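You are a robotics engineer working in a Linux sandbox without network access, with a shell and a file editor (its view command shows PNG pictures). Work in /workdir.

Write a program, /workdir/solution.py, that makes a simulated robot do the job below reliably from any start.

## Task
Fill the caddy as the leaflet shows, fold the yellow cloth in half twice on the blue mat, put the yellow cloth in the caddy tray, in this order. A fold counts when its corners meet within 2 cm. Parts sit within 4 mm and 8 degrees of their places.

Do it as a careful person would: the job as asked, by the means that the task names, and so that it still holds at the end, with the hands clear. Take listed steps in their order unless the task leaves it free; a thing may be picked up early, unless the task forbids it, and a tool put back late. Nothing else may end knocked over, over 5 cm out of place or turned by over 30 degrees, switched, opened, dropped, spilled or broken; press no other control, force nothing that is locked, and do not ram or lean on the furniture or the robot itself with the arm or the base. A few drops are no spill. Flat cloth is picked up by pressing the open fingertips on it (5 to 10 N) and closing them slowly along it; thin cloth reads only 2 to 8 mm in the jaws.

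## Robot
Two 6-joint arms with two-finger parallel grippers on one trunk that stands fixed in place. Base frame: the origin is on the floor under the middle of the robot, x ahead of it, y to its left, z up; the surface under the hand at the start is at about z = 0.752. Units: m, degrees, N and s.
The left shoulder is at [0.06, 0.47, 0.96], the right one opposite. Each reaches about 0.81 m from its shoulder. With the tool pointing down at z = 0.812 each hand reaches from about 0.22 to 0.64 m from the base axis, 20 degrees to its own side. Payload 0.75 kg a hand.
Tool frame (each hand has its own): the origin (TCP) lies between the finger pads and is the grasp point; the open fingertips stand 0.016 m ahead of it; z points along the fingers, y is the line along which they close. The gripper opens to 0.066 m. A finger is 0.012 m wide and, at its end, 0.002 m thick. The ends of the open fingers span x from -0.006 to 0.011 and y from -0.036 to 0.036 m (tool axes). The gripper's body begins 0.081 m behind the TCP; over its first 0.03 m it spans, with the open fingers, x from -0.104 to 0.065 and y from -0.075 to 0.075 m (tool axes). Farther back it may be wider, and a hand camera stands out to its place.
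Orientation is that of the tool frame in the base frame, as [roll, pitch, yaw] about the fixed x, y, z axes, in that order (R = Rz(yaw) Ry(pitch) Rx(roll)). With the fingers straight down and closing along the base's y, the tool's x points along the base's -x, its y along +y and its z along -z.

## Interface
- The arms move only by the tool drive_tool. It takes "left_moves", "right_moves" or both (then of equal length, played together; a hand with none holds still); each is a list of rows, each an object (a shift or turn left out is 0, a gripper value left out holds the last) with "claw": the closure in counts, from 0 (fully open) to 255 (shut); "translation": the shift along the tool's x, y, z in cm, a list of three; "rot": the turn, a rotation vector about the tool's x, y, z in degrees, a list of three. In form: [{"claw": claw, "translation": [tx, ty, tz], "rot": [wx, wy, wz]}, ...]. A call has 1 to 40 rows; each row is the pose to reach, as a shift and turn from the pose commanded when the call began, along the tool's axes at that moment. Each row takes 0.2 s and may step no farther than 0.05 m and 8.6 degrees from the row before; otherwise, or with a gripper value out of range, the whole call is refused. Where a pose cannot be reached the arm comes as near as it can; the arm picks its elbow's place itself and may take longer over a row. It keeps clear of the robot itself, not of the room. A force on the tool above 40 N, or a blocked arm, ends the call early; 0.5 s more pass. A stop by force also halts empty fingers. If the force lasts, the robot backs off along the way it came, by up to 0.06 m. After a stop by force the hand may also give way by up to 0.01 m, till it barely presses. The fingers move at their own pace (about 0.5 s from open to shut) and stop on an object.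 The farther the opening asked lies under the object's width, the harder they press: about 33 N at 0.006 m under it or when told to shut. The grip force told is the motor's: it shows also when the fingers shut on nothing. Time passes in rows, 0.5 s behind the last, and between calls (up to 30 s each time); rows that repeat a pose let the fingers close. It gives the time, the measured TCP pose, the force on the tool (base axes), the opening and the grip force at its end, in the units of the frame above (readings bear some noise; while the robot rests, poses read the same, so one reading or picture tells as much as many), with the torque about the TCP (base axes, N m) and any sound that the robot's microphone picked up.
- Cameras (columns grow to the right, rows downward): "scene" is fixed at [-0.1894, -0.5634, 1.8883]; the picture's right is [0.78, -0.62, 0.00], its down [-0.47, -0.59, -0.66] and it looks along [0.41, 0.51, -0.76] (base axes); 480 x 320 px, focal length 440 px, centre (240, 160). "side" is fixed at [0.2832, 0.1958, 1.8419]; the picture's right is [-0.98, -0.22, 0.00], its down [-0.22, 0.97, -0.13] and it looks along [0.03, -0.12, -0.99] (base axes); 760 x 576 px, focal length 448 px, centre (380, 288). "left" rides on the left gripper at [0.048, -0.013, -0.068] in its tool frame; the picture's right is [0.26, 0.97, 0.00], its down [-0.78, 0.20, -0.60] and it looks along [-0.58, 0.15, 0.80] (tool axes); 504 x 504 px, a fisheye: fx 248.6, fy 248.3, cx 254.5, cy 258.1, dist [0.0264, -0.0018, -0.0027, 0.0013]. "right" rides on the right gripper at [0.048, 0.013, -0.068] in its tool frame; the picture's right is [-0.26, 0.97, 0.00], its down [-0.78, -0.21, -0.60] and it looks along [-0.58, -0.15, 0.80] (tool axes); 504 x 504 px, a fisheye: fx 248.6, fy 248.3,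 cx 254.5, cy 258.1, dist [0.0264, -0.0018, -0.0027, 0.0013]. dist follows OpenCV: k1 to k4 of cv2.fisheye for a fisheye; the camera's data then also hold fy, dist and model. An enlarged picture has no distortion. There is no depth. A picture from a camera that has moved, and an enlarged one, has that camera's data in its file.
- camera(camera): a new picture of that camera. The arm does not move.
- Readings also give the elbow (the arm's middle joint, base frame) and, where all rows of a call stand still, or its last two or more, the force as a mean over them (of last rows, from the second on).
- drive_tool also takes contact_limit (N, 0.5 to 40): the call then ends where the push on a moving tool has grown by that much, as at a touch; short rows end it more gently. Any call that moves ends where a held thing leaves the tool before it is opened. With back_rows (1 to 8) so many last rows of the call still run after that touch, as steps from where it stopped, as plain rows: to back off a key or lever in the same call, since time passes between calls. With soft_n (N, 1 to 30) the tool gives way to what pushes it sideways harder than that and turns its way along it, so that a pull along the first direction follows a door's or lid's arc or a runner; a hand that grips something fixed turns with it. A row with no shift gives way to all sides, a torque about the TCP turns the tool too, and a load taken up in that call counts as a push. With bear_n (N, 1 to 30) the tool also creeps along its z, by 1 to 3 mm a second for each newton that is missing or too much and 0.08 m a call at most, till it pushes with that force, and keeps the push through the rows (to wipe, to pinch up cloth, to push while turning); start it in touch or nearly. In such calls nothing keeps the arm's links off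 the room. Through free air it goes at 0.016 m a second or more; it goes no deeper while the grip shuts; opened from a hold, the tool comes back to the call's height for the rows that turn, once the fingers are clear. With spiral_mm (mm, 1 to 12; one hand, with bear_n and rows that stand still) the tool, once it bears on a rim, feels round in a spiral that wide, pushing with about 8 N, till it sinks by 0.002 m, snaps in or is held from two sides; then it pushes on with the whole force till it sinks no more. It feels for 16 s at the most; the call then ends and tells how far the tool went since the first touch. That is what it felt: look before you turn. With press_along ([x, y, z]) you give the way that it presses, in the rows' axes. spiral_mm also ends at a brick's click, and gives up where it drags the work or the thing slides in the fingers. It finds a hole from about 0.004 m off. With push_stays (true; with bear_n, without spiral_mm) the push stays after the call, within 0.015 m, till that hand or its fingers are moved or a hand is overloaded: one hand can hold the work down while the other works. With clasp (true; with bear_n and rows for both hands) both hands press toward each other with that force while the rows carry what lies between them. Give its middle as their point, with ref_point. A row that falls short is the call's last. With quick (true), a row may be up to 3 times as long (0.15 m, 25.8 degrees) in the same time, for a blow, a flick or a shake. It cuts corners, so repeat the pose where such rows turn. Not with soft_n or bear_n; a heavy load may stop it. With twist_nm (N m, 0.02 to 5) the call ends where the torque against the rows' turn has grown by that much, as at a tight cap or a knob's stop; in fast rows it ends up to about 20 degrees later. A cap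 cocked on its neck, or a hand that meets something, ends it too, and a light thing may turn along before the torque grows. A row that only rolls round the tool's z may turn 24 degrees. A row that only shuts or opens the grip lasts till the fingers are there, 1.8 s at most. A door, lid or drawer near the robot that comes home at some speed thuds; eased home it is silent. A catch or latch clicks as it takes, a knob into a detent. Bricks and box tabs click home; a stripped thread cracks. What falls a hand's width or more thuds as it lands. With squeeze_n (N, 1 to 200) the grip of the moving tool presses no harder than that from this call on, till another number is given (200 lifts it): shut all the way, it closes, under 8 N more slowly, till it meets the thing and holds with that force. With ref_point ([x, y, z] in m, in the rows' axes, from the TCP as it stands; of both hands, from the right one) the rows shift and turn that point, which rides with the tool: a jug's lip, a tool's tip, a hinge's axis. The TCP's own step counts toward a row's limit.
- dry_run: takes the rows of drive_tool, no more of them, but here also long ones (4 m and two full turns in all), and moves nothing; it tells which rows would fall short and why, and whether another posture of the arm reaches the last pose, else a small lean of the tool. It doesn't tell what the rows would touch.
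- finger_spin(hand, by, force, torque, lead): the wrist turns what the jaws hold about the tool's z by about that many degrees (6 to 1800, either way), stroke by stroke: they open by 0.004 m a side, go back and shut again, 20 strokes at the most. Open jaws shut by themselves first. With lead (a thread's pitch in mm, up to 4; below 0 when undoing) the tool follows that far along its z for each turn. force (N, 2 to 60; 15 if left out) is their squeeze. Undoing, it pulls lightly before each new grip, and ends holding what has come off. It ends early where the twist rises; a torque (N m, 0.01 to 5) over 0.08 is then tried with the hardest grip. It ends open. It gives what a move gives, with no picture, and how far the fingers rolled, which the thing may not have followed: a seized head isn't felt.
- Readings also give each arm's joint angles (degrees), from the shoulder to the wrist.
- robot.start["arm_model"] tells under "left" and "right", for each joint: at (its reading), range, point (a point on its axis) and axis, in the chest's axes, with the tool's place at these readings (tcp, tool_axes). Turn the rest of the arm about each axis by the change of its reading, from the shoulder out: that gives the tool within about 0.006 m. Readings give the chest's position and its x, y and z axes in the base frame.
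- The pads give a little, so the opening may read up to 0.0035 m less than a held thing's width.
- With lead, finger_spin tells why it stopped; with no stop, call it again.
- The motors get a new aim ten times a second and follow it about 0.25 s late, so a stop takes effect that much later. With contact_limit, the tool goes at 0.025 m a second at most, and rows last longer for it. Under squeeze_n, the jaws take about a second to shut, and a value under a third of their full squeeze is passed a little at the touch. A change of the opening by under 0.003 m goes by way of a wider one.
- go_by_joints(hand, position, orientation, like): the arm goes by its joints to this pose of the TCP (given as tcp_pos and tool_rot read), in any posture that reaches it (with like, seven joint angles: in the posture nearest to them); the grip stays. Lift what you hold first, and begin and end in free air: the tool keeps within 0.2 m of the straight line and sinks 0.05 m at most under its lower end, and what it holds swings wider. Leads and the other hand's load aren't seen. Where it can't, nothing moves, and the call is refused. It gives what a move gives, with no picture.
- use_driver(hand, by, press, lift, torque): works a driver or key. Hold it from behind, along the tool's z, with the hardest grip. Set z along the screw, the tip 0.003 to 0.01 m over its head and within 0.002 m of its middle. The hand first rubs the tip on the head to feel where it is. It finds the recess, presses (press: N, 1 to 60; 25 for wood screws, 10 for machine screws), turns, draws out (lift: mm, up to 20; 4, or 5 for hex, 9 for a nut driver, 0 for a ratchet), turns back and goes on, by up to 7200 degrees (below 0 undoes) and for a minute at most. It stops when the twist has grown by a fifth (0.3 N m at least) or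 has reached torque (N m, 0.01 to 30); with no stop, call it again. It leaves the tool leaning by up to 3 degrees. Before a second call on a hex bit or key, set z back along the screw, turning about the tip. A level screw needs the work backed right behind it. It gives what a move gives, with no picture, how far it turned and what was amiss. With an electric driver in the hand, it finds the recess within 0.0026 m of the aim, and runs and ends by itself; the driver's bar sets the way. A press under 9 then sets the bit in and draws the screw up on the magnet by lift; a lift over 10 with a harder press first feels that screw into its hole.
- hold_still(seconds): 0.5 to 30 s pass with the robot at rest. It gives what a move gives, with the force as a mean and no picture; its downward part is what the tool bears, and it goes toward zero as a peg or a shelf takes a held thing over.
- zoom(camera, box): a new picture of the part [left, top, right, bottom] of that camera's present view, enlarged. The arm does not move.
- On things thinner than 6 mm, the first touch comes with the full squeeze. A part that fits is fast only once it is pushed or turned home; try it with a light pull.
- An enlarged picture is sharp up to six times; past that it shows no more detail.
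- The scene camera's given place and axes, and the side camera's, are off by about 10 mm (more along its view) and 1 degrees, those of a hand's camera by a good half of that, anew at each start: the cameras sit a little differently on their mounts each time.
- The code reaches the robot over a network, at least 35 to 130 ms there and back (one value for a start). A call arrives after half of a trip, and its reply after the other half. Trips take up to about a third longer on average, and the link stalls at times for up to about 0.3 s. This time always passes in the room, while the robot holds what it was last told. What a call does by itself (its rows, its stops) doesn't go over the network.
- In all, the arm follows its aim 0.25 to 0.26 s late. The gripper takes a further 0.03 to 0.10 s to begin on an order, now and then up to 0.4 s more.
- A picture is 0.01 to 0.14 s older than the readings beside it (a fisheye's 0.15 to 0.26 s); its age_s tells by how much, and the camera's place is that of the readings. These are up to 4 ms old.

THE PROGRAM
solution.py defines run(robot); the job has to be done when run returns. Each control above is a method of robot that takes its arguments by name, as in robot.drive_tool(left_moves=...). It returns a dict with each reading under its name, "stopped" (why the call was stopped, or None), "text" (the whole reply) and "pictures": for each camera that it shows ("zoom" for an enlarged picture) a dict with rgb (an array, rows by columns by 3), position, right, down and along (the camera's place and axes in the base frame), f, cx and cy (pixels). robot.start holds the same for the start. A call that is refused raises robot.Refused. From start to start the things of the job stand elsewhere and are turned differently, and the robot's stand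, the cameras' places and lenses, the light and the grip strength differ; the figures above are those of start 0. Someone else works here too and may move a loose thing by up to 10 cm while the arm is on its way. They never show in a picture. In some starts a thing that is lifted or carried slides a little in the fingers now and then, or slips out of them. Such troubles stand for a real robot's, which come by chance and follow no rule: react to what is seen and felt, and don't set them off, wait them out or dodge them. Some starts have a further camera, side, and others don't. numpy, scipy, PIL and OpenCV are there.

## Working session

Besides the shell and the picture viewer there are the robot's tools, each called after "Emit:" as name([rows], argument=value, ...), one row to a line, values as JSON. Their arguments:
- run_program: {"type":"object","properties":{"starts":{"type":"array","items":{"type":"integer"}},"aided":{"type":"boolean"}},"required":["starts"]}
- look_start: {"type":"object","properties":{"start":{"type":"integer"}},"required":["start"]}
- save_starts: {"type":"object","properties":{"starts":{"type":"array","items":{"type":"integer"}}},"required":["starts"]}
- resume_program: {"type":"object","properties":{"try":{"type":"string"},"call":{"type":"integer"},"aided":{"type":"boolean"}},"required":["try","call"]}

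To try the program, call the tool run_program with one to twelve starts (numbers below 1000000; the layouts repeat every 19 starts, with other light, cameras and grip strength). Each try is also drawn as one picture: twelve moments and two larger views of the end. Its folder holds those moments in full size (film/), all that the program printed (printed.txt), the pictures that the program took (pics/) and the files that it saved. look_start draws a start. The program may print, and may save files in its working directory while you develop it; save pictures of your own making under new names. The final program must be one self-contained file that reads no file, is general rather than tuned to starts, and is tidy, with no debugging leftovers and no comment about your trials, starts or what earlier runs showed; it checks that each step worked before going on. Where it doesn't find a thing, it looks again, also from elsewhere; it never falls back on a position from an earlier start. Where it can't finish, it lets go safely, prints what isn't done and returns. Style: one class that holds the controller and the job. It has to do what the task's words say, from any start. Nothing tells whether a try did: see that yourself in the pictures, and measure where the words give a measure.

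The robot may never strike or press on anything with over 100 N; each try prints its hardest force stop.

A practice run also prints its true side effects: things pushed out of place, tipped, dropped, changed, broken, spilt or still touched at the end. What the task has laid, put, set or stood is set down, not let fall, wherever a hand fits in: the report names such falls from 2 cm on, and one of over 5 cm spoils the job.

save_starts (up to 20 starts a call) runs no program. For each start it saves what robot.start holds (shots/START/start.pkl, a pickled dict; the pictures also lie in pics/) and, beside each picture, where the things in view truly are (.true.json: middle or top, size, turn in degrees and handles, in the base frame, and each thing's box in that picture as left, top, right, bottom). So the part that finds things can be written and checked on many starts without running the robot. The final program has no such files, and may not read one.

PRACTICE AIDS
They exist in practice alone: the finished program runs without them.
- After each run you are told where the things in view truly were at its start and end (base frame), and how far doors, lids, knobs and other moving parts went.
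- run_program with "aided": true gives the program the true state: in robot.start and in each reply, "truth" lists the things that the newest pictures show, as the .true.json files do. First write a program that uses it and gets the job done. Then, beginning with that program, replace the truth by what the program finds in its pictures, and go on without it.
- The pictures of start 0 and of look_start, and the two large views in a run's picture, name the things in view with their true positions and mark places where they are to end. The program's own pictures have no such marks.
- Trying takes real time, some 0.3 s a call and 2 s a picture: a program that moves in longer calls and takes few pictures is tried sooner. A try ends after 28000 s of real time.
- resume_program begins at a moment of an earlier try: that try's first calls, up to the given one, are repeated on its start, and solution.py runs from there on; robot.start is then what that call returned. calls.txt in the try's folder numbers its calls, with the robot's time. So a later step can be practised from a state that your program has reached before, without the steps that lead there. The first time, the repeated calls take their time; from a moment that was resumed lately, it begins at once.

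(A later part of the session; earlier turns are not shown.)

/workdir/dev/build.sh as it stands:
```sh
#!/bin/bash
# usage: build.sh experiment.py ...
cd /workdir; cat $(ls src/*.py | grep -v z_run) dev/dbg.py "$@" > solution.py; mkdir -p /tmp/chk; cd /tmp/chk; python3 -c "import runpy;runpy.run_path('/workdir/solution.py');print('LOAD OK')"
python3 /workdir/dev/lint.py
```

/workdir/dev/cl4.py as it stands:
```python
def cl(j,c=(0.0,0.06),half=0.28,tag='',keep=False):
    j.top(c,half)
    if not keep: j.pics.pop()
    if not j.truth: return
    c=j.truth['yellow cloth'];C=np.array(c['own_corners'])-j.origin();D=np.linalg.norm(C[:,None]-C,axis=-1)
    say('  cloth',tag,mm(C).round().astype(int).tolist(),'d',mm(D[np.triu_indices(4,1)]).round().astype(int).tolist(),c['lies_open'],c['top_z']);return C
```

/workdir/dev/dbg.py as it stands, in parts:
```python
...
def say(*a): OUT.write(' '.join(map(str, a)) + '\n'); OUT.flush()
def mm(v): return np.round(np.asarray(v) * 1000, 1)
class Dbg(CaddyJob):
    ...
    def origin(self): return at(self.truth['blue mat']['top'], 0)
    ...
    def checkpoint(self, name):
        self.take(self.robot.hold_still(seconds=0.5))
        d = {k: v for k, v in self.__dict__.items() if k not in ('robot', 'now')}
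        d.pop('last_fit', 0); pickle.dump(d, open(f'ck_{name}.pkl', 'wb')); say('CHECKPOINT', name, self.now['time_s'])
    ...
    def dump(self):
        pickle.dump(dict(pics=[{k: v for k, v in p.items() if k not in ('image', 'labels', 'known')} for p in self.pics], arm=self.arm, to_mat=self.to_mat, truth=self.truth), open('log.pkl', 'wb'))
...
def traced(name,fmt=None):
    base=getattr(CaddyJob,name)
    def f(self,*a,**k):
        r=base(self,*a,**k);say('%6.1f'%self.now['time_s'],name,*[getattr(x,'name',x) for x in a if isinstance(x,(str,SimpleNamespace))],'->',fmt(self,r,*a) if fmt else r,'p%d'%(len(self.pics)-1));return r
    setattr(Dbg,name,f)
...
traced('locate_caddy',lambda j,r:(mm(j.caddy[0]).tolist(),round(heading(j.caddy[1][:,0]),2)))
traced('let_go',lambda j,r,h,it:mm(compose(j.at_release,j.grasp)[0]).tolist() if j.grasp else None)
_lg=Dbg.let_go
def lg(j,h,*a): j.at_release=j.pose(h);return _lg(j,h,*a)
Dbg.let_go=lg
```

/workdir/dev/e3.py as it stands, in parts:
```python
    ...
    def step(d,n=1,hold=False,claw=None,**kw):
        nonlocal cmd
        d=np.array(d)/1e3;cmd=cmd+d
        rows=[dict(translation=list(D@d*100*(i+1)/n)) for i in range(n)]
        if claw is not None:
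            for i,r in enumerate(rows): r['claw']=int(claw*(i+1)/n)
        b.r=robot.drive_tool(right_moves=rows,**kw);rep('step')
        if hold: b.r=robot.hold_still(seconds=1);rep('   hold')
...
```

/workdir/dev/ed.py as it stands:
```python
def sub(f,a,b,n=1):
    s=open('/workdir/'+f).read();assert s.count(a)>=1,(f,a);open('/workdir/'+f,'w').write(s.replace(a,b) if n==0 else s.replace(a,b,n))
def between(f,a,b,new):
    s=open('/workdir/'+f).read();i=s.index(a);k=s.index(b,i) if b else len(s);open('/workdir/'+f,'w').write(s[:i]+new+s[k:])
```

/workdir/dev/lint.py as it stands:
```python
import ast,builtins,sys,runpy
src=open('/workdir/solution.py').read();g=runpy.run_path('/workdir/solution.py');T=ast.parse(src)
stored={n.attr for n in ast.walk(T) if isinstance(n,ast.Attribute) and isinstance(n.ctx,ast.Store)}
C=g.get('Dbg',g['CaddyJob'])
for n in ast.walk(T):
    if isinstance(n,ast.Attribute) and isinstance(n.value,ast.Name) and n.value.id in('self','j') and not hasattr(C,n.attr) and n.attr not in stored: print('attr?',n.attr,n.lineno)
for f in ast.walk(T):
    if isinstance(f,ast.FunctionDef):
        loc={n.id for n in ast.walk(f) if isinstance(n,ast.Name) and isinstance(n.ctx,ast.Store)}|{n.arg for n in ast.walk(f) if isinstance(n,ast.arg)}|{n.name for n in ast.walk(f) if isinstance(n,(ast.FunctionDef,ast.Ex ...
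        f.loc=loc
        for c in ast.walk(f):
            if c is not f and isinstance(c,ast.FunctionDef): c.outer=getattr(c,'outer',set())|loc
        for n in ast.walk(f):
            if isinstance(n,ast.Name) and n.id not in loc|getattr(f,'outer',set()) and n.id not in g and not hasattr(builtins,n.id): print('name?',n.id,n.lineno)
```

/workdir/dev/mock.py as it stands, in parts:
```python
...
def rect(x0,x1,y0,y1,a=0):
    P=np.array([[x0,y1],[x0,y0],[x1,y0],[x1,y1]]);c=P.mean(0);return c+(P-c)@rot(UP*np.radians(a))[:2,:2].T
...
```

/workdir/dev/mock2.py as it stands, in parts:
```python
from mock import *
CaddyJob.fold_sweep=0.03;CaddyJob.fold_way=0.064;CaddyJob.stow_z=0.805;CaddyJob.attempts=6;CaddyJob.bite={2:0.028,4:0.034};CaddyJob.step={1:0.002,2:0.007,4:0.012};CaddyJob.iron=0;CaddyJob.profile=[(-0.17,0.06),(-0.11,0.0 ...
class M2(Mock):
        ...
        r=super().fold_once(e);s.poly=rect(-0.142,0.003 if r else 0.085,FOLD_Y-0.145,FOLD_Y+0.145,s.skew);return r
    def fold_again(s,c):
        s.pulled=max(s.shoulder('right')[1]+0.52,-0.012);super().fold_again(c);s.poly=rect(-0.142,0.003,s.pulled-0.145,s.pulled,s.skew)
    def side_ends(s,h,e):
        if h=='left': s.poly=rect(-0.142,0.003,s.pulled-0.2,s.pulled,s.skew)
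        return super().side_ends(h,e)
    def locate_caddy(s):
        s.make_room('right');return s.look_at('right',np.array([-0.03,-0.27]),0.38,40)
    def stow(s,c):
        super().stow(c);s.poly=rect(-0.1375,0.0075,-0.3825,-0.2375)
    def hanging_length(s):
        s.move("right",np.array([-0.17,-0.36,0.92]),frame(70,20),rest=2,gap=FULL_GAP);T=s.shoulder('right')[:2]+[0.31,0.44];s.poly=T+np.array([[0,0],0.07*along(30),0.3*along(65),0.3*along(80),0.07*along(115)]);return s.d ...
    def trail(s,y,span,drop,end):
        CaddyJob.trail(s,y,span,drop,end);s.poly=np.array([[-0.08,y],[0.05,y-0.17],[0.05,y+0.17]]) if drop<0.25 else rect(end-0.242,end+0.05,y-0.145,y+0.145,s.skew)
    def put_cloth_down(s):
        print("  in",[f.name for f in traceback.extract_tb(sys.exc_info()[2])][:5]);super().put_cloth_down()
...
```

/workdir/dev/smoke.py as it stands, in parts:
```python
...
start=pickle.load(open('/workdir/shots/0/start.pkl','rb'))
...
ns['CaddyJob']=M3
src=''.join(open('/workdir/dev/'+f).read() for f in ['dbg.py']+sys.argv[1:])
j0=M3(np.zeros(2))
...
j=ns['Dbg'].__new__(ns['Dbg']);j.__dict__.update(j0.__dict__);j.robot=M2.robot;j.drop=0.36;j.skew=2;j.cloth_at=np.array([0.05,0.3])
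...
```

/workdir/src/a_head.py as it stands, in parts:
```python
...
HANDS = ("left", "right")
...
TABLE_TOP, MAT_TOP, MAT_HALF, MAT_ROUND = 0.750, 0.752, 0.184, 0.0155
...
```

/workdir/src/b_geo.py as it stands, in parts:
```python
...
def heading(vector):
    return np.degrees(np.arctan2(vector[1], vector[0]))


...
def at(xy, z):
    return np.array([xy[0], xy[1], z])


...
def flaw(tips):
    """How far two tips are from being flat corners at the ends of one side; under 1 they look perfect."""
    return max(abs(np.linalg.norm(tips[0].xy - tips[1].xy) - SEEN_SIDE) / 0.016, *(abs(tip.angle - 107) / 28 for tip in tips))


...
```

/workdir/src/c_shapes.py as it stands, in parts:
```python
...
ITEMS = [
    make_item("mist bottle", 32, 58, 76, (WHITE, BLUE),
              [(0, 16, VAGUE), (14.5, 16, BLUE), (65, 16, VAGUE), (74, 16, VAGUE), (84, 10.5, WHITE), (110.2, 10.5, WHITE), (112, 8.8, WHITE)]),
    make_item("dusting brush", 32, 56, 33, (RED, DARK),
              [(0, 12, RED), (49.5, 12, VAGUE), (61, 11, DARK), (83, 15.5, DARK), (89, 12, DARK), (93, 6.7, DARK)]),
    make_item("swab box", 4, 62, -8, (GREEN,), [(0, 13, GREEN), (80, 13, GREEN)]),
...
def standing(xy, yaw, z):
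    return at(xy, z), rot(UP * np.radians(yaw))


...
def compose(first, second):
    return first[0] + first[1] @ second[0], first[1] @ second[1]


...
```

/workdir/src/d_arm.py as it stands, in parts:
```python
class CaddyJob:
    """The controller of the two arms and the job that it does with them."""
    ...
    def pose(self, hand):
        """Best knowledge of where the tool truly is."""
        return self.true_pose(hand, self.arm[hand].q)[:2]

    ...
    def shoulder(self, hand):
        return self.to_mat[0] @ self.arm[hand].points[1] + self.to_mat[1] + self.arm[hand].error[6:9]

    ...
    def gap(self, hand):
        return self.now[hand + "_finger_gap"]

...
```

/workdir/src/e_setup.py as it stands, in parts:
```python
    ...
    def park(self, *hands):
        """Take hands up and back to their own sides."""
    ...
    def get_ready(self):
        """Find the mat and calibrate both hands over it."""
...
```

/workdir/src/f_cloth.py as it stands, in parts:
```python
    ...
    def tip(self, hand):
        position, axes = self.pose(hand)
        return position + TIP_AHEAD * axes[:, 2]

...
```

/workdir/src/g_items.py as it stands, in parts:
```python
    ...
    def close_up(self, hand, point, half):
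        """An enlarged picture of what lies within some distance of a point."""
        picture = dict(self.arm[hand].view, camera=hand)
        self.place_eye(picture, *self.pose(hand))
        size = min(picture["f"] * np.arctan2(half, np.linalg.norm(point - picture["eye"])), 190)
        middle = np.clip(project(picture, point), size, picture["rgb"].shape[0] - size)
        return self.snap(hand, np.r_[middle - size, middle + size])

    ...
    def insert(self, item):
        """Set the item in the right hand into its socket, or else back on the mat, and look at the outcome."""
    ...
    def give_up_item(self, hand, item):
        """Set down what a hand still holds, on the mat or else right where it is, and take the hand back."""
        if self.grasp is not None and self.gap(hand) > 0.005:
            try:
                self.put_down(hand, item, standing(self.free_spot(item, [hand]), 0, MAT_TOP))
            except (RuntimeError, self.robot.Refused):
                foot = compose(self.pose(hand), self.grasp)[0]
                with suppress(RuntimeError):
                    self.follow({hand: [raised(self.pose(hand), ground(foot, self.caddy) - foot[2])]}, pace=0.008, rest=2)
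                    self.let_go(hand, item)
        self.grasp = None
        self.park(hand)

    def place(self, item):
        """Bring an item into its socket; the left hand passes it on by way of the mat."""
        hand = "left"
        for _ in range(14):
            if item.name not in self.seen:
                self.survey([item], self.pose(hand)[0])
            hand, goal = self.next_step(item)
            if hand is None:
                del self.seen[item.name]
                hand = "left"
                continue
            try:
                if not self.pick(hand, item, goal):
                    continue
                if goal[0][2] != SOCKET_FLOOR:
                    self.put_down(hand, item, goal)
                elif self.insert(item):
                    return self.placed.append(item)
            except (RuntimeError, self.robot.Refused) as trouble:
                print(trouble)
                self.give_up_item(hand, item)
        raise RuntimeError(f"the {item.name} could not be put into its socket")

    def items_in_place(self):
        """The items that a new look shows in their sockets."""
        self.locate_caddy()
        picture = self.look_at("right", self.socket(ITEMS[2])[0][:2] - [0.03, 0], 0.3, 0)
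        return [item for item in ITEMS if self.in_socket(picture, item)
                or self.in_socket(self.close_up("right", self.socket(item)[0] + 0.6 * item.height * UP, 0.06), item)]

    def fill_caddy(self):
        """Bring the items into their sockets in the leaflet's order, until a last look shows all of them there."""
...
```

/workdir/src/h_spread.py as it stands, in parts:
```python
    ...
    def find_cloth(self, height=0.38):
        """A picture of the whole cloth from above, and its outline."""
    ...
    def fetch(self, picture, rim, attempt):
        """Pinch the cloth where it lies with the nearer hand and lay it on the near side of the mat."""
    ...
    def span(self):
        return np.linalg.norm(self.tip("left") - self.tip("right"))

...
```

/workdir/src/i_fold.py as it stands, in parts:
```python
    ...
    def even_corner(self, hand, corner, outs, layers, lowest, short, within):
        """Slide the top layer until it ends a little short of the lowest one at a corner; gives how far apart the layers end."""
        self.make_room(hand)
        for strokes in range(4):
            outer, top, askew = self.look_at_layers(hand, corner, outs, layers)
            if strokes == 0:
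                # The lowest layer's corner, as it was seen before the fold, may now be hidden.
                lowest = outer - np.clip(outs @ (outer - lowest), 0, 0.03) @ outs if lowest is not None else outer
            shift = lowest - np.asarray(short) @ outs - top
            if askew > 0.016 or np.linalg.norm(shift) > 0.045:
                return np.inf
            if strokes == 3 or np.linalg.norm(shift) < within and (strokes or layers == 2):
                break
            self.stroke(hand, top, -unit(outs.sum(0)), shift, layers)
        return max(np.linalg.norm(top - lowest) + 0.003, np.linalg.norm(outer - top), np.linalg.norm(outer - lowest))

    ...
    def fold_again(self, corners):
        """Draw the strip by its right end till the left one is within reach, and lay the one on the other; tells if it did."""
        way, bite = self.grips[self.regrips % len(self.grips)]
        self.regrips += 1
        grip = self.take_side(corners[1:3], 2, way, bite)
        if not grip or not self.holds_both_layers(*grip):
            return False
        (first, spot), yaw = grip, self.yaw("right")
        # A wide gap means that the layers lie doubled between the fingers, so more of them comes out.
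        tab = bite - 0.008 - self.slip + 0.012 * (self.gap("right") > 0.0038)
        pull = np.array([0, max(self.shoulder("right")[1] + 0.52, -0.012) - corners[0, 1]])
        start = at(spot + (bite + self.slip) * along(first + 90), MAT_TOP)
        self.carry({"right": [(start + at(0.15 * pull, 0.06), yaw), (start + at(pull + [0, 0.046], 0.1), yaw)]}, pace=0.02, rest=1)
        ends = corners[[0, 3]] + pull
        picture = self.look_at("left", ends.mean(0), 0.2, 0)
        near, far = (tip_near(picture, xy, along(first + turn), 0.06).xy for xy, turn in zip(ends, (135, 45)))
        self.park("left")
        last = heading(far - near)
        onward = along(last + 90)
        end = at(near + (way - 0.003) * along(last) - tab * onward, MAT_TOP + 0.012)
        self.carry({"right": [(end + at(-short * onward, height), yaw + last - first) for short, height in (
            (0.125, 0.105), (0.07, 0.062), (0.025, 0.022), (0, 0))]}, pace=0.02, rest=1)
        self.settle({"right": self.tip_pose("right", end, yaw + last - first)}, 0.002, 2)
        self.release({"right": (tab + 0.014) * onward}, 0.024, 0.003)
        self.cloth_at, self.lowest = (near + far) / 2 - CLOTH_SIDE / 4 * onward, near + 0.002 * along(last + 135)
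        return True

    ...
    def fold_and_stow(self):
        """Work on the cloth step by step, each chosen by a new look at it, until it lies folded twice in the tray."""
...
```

```bash
cd /workdir; cat > /tmp/ed2.py <<'E'
import sys;sys.path.insert(0,'/workdir/dev')
from ed import *
sub('src/i_fold.py','''                # The lowest layer's corner, as it was seen before the fold, may now be hidden.
                lowest = outer - np.clip(outs @ (outer - lowest), 0, 0.03) @ outs if lowest is not None else outer
''','''                # The lowest layer's corner, seen before the fold, may now be hidden under the others.
                hidden = np.zeros(2) if lowest is None or np.linalg.norm(outer - lowest) > 0.035 else outs @ (outer - lowest)
                lowest = outer - np.maximum(hidden, 0) * ((outs @ (outer - top) < 0.002) | (layers > 2)) @ outs
''')
sub('src/i_fold.py','if askew > 0.016 or','if askew > 0.016 and layers > 2 or')
sub('src/i_fold.py','(bite + self.slip) * along','(bite - self.slip) * along')
sub('dev/dbg.py',"traced('let_go',lambda j,r,h,it:mm(compose(j.at_release,j.grasp)[0]).tolist() if j.grasp else None)","traced('let_go',lambda j,r,h,it:mm(compose(j.at_release,j.had)[0]).tolist() if j.had else None);traced('items_in_place',lambda j,r:len(r));traced('give_up_item')")
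sub('dev/dbg.py',"j.at_release=j.pose(h);","j.at_release=j.pose(h);j.had=j.grasp;")
sub('dev/mock2.py',"CaddyJob.fold_sweep=0.03;CaddyJob.fold_way=0.064;CaddyJob.stow_z=0.805;CaddyJob.attempts=6;CaddyJob.bite={2:0.028,4:0.034};","CaddyJob.attempts=7;CaddyJob.grips=[(0.052,0.034)];CaddyJob.force={2:10,4:5};CaddyJob.inset=0.016;CaddyJob.neat=0.03;CaddyJob.stow_bite=0.03;")
between('dev/mock2.py',"    def fold_again(s,c):","    def locate_caddy",'''    def fold_again(s,c):
        s.pulled=max(s.shoulder('right')[1]+0.52,-0.012);r=super().fold_again(c)
        if r: s.poly=rect(-0.142,0.003,s.pulled-0.145,s.pulled,s.skew)
        return r
    def holds_both_layers(s,*a):
        s.calls=getattr(s,'calls',0)+1;s.now['right_finger_gap']=0.003;P=s.poly
        if s.calls>1: s.poly=rect(-0.142,0.003,s.pulled-0.1,s.pulled,s.skew)
        r=super().holds_both_layers(*a)
        if r: s.poly=rect(-0.142,0.003,s.pulled-0.2,s.pulled,s.skew)
        return r
    def look_at_layers(s,*a):
        o,t,k=super().look_at_layers(*a);s.looks=getattr(s,'looks',0)+1;return o,t+(s.looks%2)*np.array([0.006,-0.01]),k
''')
E
python3 /tmp/ed2.py; sed -i '1{/^$/d}' src/c_shapes.py;  sed -i '1{/^$/d}' src/c_shapes.py; head -2 src/c_shapes.py | cut -c1-40
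cat > dev/e33.py <<'E'

import re
def print(*a): say('ERR',*[str(x)[:200] for x in a])
CaddyJob.attempts=24;CaddyJob.step={1:0.002,2:0.0054,4:0.009};CaddyJob.slip=0;CaddyJob.slips=[];CaddyJob.order=None;CaddyJob.neat=0.023;CaddyJob.force={2:10,4:5}
traced('scoop',lambda j,r,h,xy,u,*a:(r,mm(xy).round().tolist(),round(heading(u)),'tilt',int(np.degrees(np.arccos(-j.pose(h)[1][2,2]))),j.gap(h),j.now[h+'_gripper_force'],'slip',mm(j.slips).round().astype(int).tolist(),a[1:]))
traced('stretch',lambda j,r,*a:(int(mm(r)),int(mm(j.span()))));traced('hanging_length',lambda j,r,*a:int(mm(r)))
traced('fold_once',lambda j,r,*a:(r,[(mm(t.xy).round().astype(int).tolist(),int(t.angle)) for t in j.trailing[1]],'held',[int(t.angle) for t in j.trailing[0]],[round(float(flaw(t)),1) for t in j.trailing]))
traced('folded',lambda j,r,*a:(r is not None,mm(j.measured[0]).round().tolist(),float(mm(j.measured[1]))))
traced('fetch');traced('holds_both_layers');traced('even_corner',lambda j,r,*a:int(mm(min(r,0.999))));traced('stroke',lambda j,r,h,c,u,s,l:mm(s).round().astype(int).tolist())
def rel(j,tag,fresh=False):
    if fresh and j.truth: C=np.array(j.truth['yellow cloth']['own_corners'])-j.origin()
    elif fresh: return
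    else: C=cl(j,tag=tag)
    if j.order is None or C is None: return
    C=C[j.order];f=lambda v:'(%d,%d,%d)'%tuple(mm(v).round())
    if abs(C[0,1]-C[3,1])>0.15: say('REL',tag,'L',f(C[1]-C[0]),'R',f(C[2]-C[3]))
    else: say('REL',tag,*[f(c-C[0]) for c in C[1:]],'max',int(mm(np.linalg.norm(C[:,None]-C,axis=-1).max())))
    return C
def after(name,fn):
    base=getattr(Dbg,name)
    def f(j,*a,**k):
        r=base(j,*a,**k);fn(j,tag=name);return r
    setattr(Dbg,name,f)
for n in('draw_out','spread','fold_once','put_cloth_down'): after(n,cl)
for n in('fold_again','stow'): after(n,rel)
_lo=Dbg.lay_on
def lo(j,*a):
    C=cl(j,tag='_lay')
    if C is not None:
        k=np.argsort(C[:,2]);b=k[:2][np.argsort(-C[k[:2],1])];t=k[2:][np.argsort(-C[k[2:],1])];j.order=[b[0],t[0],t[1],b[1]]
    _lo(j,*a)
Dbg.lay_on=lo
def peek(j,tag):
    j.close_up('right',j.tip('right'),0.085);say('%6.1f peek %s -> 0 p%d'%(j.now['time_s'],tag,len(j.pics)-1))
_re=Dbg.release
def re_(j,*a,**k):
    if traceback.extract_stack()[-2].name in('fold_again','stow'): peek(j,'end');rel(j,'_held',True)
    _re(j,*a,**k)
Dbg.release=re_
_ll=Dbg.look_at_layers
def ll(j,hand,corner,outs,layers):
    r=_ll(j,hand,corner,outs,layers);n=len(j.pics)-1;tag='one' if layers==2 else 'raw';j.pics[n]['corners']=rel(j,tag,True)
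    say('%6.1f shots %s -> 0 p%d'%(j.now['time_s'],tag,n));say('SEEN',hand[0],mm(outs@(r[0]-r[1])).round().astype(int).tolist(),int(mm(r[2])));return r
Dbg.look_at_layers=ll
_fo=Dbg.folded
def fo(j,rim,folds):
    j.close_up(j.pics[-1]['camera'],at(rim.mean(0),MAT_TOP),0.2/folds+0.01);say('%6.1f peek whole%d -> 0 p%d'%(j.now['time_s'],folds,len(j.pics)-1))
    return _fo(j,rim,folds)
Dbg.folded=fo
STARTS=[190,191,193,194,195,196,197,199,200,201,202,208]
def variants(j):
    m=re.search(r'start(\d+)',os.getcwd());n=int(m.group(1));k=STARTS.index(n) if n in STARTS else n%12
    b=[0.029,0.035][k%2];j.grips=[(0.053,b),(0.046,b+0.003),(0.04,b+0.006)];j.force={2:[7,12][k//2%2],4:[5,8][k//3%2]};j.step={1:0.002,2:[0.004,0.0055,0.007][k//4],4:0.009};j.inset=[0.015,0.024][(k+k//2)%2];j.stow_bite=[0.026,0.034][k//6]
    say('VARIANT',n,os.getcwd(),'two',b,j.force[2],j.step[2],'four',j.stow_bite,j.force[4],'inset',j.inset)
def experiment(j):
    if not j.placed:
        j.get_ready();j.fill_caddy();j.park(*HANDS);j.checkpoint('filled');j.dump();os.rename('log.pkl','items.pkl');del j.pics[:]
    variants(j);cl(j,tag='start');j.fold_and_stow();j.park(*HANDS);rel(j,'end')
    if j.now['time_s']-j.t0<330:
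        j.fetch(*j.find_cloth(),0);j.fold_and_stow();rel(j,'end')
_fc=Dbg.find_cloth
def fc(j,*a):
    j.t0=getattr(j,'t0',j.now['time_s'])
    if j.now['time_s']-j.t0>(760 if a and a[0]<0.35 else 600): raise TimeoutError
    return _fc(j,*a)
Dbg.find_cloth=fc
E
dev/build.sh dev/cl4.py dev/e33.py; python3 dev/mock2.py 2>&1 | cut -c1-330; N=1800 python3 dev/smoke.py cl4.py e33.py 2>&1 | cut -c1-200
```

```text
# Colours once the mat has been given it
MAT_COLOUR = np.array([55, 80, 105], np.
LOAD OK
name? glob 1841
ok f 328
(0, 0) {'room': (0.003, 'stow.take_side.scoop')}
ok s 135
(0, 0) {}
ok f 378
(0, 0.05) {'room': (0.002, 'fold_once.lay_down.carry')}
ok s 133
(0, 0.05) {'room': (0.002, 'fold_once.lay_down.carry')}
ok f 327
(-0.05, -0.05) {'apart': (0.011, 'fold_once.stretch.carry')}
ok s 137
(-0.05, -0.05) {'apart': (0.011, 'fold_once.stretch.carry')}
ok f 327
(-0.05, 0.05) {}
ok s 133
(-0.05, 0.05) {}
], [-136, -224, 770]] d [12, 13, 22, 17, 22, 26] 0 0
 432.0 scoop right -> (True, [-106.0, -337.0], 122, 'tilt', 3, 0.002, 0, 'slip', [-2], (0.035,)) p59
 440.0 fetch -> None p59
  cloth spread [[-138, -238, 753], [-126, -238, 755], [-138, -248, 760], [-136, -224, 770]] d [12, 13, 22, 17, 22, 26] 0 0
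 462.4 scoop right -> (True, [-106.0, -352.0], 120, 'tilt', 3, 0.002, 0, 'slip', [-2], (0.035,)) p61
 470.4 fetch -> None p61
  cloth spread [[-138, -238, 753], [-126, -238, 755], [-138, -248, 760], [-136, -224, 770]] d [12, 13, 22, 17, 22, 26] 0 0
 492.8 scoop right -> (True, [-92.0, -367.0], 116, 'tilt', 3, 0.002, 0, 'slip', [-2], (0.035,)) p63
 501.0 fetch -> None p63
  cloth spread [[-138, -238, 753], [-126, -238, 755], [-138, -248, 760], [-136, -224, 770]] d [12, 13, 22, 17, 22, 26] 0 0
 523.4 scoop right -> (True, [-106.0, -337.0], 122, 'tilt', 3, 0.002, 0, 'slip', [-2], (0.035,)) p65
 531.4 fetch -> None p65
  cloth spread [[-138, -238, 753], [-126, -238, 755], [-138, -248, 760], [-136, -224, 770]] d [12, 13, 22, 17, 22, 26] 0 0
 553.8 scoop right -> (True, [-106.0, -352.0], 120, 'tilt', 3, 0.002, 0, 'slip', [-2], (0.035,)) p67
 561.8 fetch -> None p67
  cloth spread [[-138, -238, 753], [-126, -238, 755], [-138, -248, 760], [-136, -224, 770]] d [12, 13, 22, 17, 22, 26] 0 0
 584.2 scoop right -> (True, [-92.0, -367.0], 116, 'tilt', 3, 0.002, 0, 'slip', [-2], (0.035,)) p69
 592.4 fetch -> None p69
  cloth spread [[-138, -238, 753], [-126, -238, 755], [-138, -248, 760], [-136, -224, 770]] d [12, 13, 22, 17, 22, 26] 0 0
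 614.8 scoop right -> (True, [-106.0, -337.0], 122, 'tilt', 3, 0.002, 0, 'slip', [-2], (0.035,)) p71
 622.8 fetch -> None p71
  cloth spread [[-138, -238, 753], [-126, -238, 755], [-138, -248, 760], [-136, -224, 770]] d [12, 13, 22, 17, 22, 26] 0 0
ERR x
{'step': (0.015, 'fold_and_stow.fc.find_cloth.look_at.travel'), 'turn': (2.106, 'fold_and_stow.f.fold_once.take_ends.take_tip.look_at.travel'), 'J6': (34.066, 'fold_and_stow.f.fold_once.take_ends.take
^
  File "/workdir/dev/smoke.py", line 35, in drive_tool
    def drive_tool(s,**k): raise SystemError('first move')
                           ^^^^^^^^^^^^^^^^^^^^^^^^^^^^^^^
SystemError: first move
```

```bash
cd /workdir; cat > /tmp/ed3.py <<'E'
import sys;sys.path.insert(0,'/workdir/dev')
from ed import *
sub('src/g_items.py','''        for _ in range(14):
''','''        for _ in range(14):
            self.grasp = None
''')
sub('src/g_items.py','''        self.grasp = None
        self.park(hand)
''','''        self.park(hand)
''')
E
python3 /tmp/ed3.py; cat > src/z_run.py <<'E'

    # The whole job

    def work(self):
        """Do the steps in their order, end with the hands clear, and print what is not done."""
        steps = [("getting ready", self.get_ready), ("filling the caddy", self.fill_caddy),
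                 ("folding the cloth and putting it in the tray", self.fold_and_stow)]
        while steps:
            try:
                steps[0][1]()
            except (RuntimeError, self.robot.Refused) as trouble:
                print(f"{trouble}; not done: {', '.join(name for name, _ in steps)}")
                break
            del steps[0]
        with suppress(RuntimeError, self.robot.Refused):
            self.put_cloth_down()


def run(robot):
    CaddyJob(robot).work()
E
dev/build.sh dev/cl4.py dev/e33.py;  N=99999 python3 dev/smoke.py cl4.py e33.py 2>&1 | grep -v "^  cloth" | cut -c1-150 | sed -n 1,62p
cat > /tmp/t.py <<'E'
import sys;sys.path.insert(0,'/workdir/dev')
from mock2 import *
j=M2(np.zeros(2));j.robot=M2.robot;j.poly=rect(0,0.1,0.3,0.4);j.in_socket=lambda *a:True
print(len(j.items_in_place()));j.survey=lambda *a:0;j.fill_caddy()
j.placed=ITEMS[:4];it=ITEMS[4];j.heap=np.zeros((0,3));j.seen={it.name:standing([-0.14,-0.04],0,MAT_TOP)};j.aim_at=lambda *a:True
def jaws(h,g,rows=1): j.now[h[0]+'_finger_gap']=max(g,0.0215)
j.jaws=jaws;j.check_grasp=lambda *a:None
def ins(i):
    j.insert=lambda i:True;raise RuntimeError('x')
j.insert=ins;j.place(it);print(len(j.placed),j.t)
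E
python3 /tmp/t.py
```

```text
LOAD OK
name? glob 1841
VARIANT 114 /tmp/chk/x_start114 two 0.029 12 0.0055 four 0.034 5 inset 0.024
  12.8 scoop left -> (True, [10.0, 271.0], 41, 'tilt', 2, 0.002, 0, 'slip', [-2], (0.024,)) p1
  35.2 scoop left -> (True, [-172.0, 128.0], -27, 'tilt', 2, 0.002, 0, 'slip', [-2], (0.024,)) p3
  50.4 scoop right -> (True, [-145.0, -30.0], 67, 'tilt', 3, 0.002, 0, 'slip', [-2], (0.024,)) p4
  56.4 stretch -> (272, 272) p4
  68.2 fold_once -> (False, [([-146, 155], 96), ([-136, -135], 95)], 'held', [115, 70], [7.7, 0.4]) p6
  89.2 scoop left -> (True, [-146.0, 156.0], -44, 'tilt', 2, 0.002, 0, 'slip', [-2], (0.024,)) p8
 101.8 scoop right -> (True, [-136.0, -134.0], 48, 'tilt', 2, 0.002, 0, 'slip', [-2], (0.024,)) p9
 108.0 stretch -> (272, 272) p9
 121.4 fold_once -> (True, [([-146, 155], 96), ([-136, -135], 95)], 'held', [93, 95], [0.5, 0.4]) p11
 132.4 peek whole1 -> 0 p13
REL one L (12,0,17) R (-2,-24,16)
 134.8 shots one -> 0 p15
SEEN l [6, 10] 0
 144.8 stroke left -> [-6, 12] p15
REL one L (12,0,17) R (-2,-24,16)
 150.2 shots one -> 0 p17
SEEN l [0, 0] 0
 150.2 even_corner left -> 3 p17
REL one L (12,0,17) R (-2,-24,16)
 156.2 shots one -> 0 p19
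SEEN r [6, -10] 0
 166.4 stroke right -> [-6, 13] p19
REL one L (12,0,17) R (-2,-24,16)
 172.0 shots one -> 0 p21
SEEN r [0, 0] 0
 172.0 even_corner right -> 3 p21
 172.0 folded -> (True, [289.0, 145.0, 289.0, 144.0], 1.3) p21
 183.8 scoop right -> (True, [-84.0, -131.0], 92, 'tilt', 12, 0.002, 0, 'slip', [-12, -1, -1, -2, -2], (0.029, 2)) p22
 189.6 holds_both_layers -> False p23
REL fold_again L (12,0,17) R (-2,-24,16)
 196.0 peek whole1 -> 0 p25
REL one L (12,0,17) R (-2,-24,16)
 198.4 shots one -> 0 p27
SEEN l [6, 10] 0
 208.4 stroke left -> [-6, 12] p27
REL one L (12,0,17) R (-2,-24,16)
 213.8 shots one -> 0 p29
SEEN l [0, 0] 0
 213.8 even_corner left -> 3 p29
REL one L (12,0,17) R (-2,-24,16)
 219.8 shots one -> 0 p31
SEEN r [6, -10] 0
 230.0 stroke right -> [-6, 13] p31
REL one L (12,0,17) R (-2,-24,16)
 235.6 shots one -> 0 p33
SEEN r [0, 0] 0
 235.6 even_corner right -> 3 p33
 235.6 folded -> (True, [288.0, 145.0, 288.0, 144.0], 1.2) p33
 247.4 scoop right -> (True, [-91.0, -131.0], 92, 'tilt', 12, 0.002, 0, 'slip', [-12, -1, -1, -2, -2], (0.032, 2)) p34
 249.2 holds_both_layers -> True p35
 261.6 peek end -> 0 p37
REL _held L (12,0,17) R (-2,-24,16)
REL fold_again (12,0,2) (0,-11,7) (2,13,17) max 26
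 266.2 peek whole2 -> 0 p39
REL raw (12,0,2) (0,-11,7) (2,13,17) max 26
 272.8 shots raw -> 0 p41
SEEN l [6, 10] 0
 282.8 stroke left -> [-6, 10] p41
REL raw (12,0,2) (0,-11,7) (2,13,17) max 26
 288.2 shots raw -> 0 p43
SEEN l [0, 0] 0
5
x
5 31.400000000000002
```

```bash
cd /workdir; sed -i 's/^STARTS=.*/STARTS=[190,192,195,198,200,201,203,204,205,206,207,208]/' dev/e33.py; dev/build.sh dev/cl4.py dev/e33.py
```

```text
LOAD OK
name? glob 1841
```

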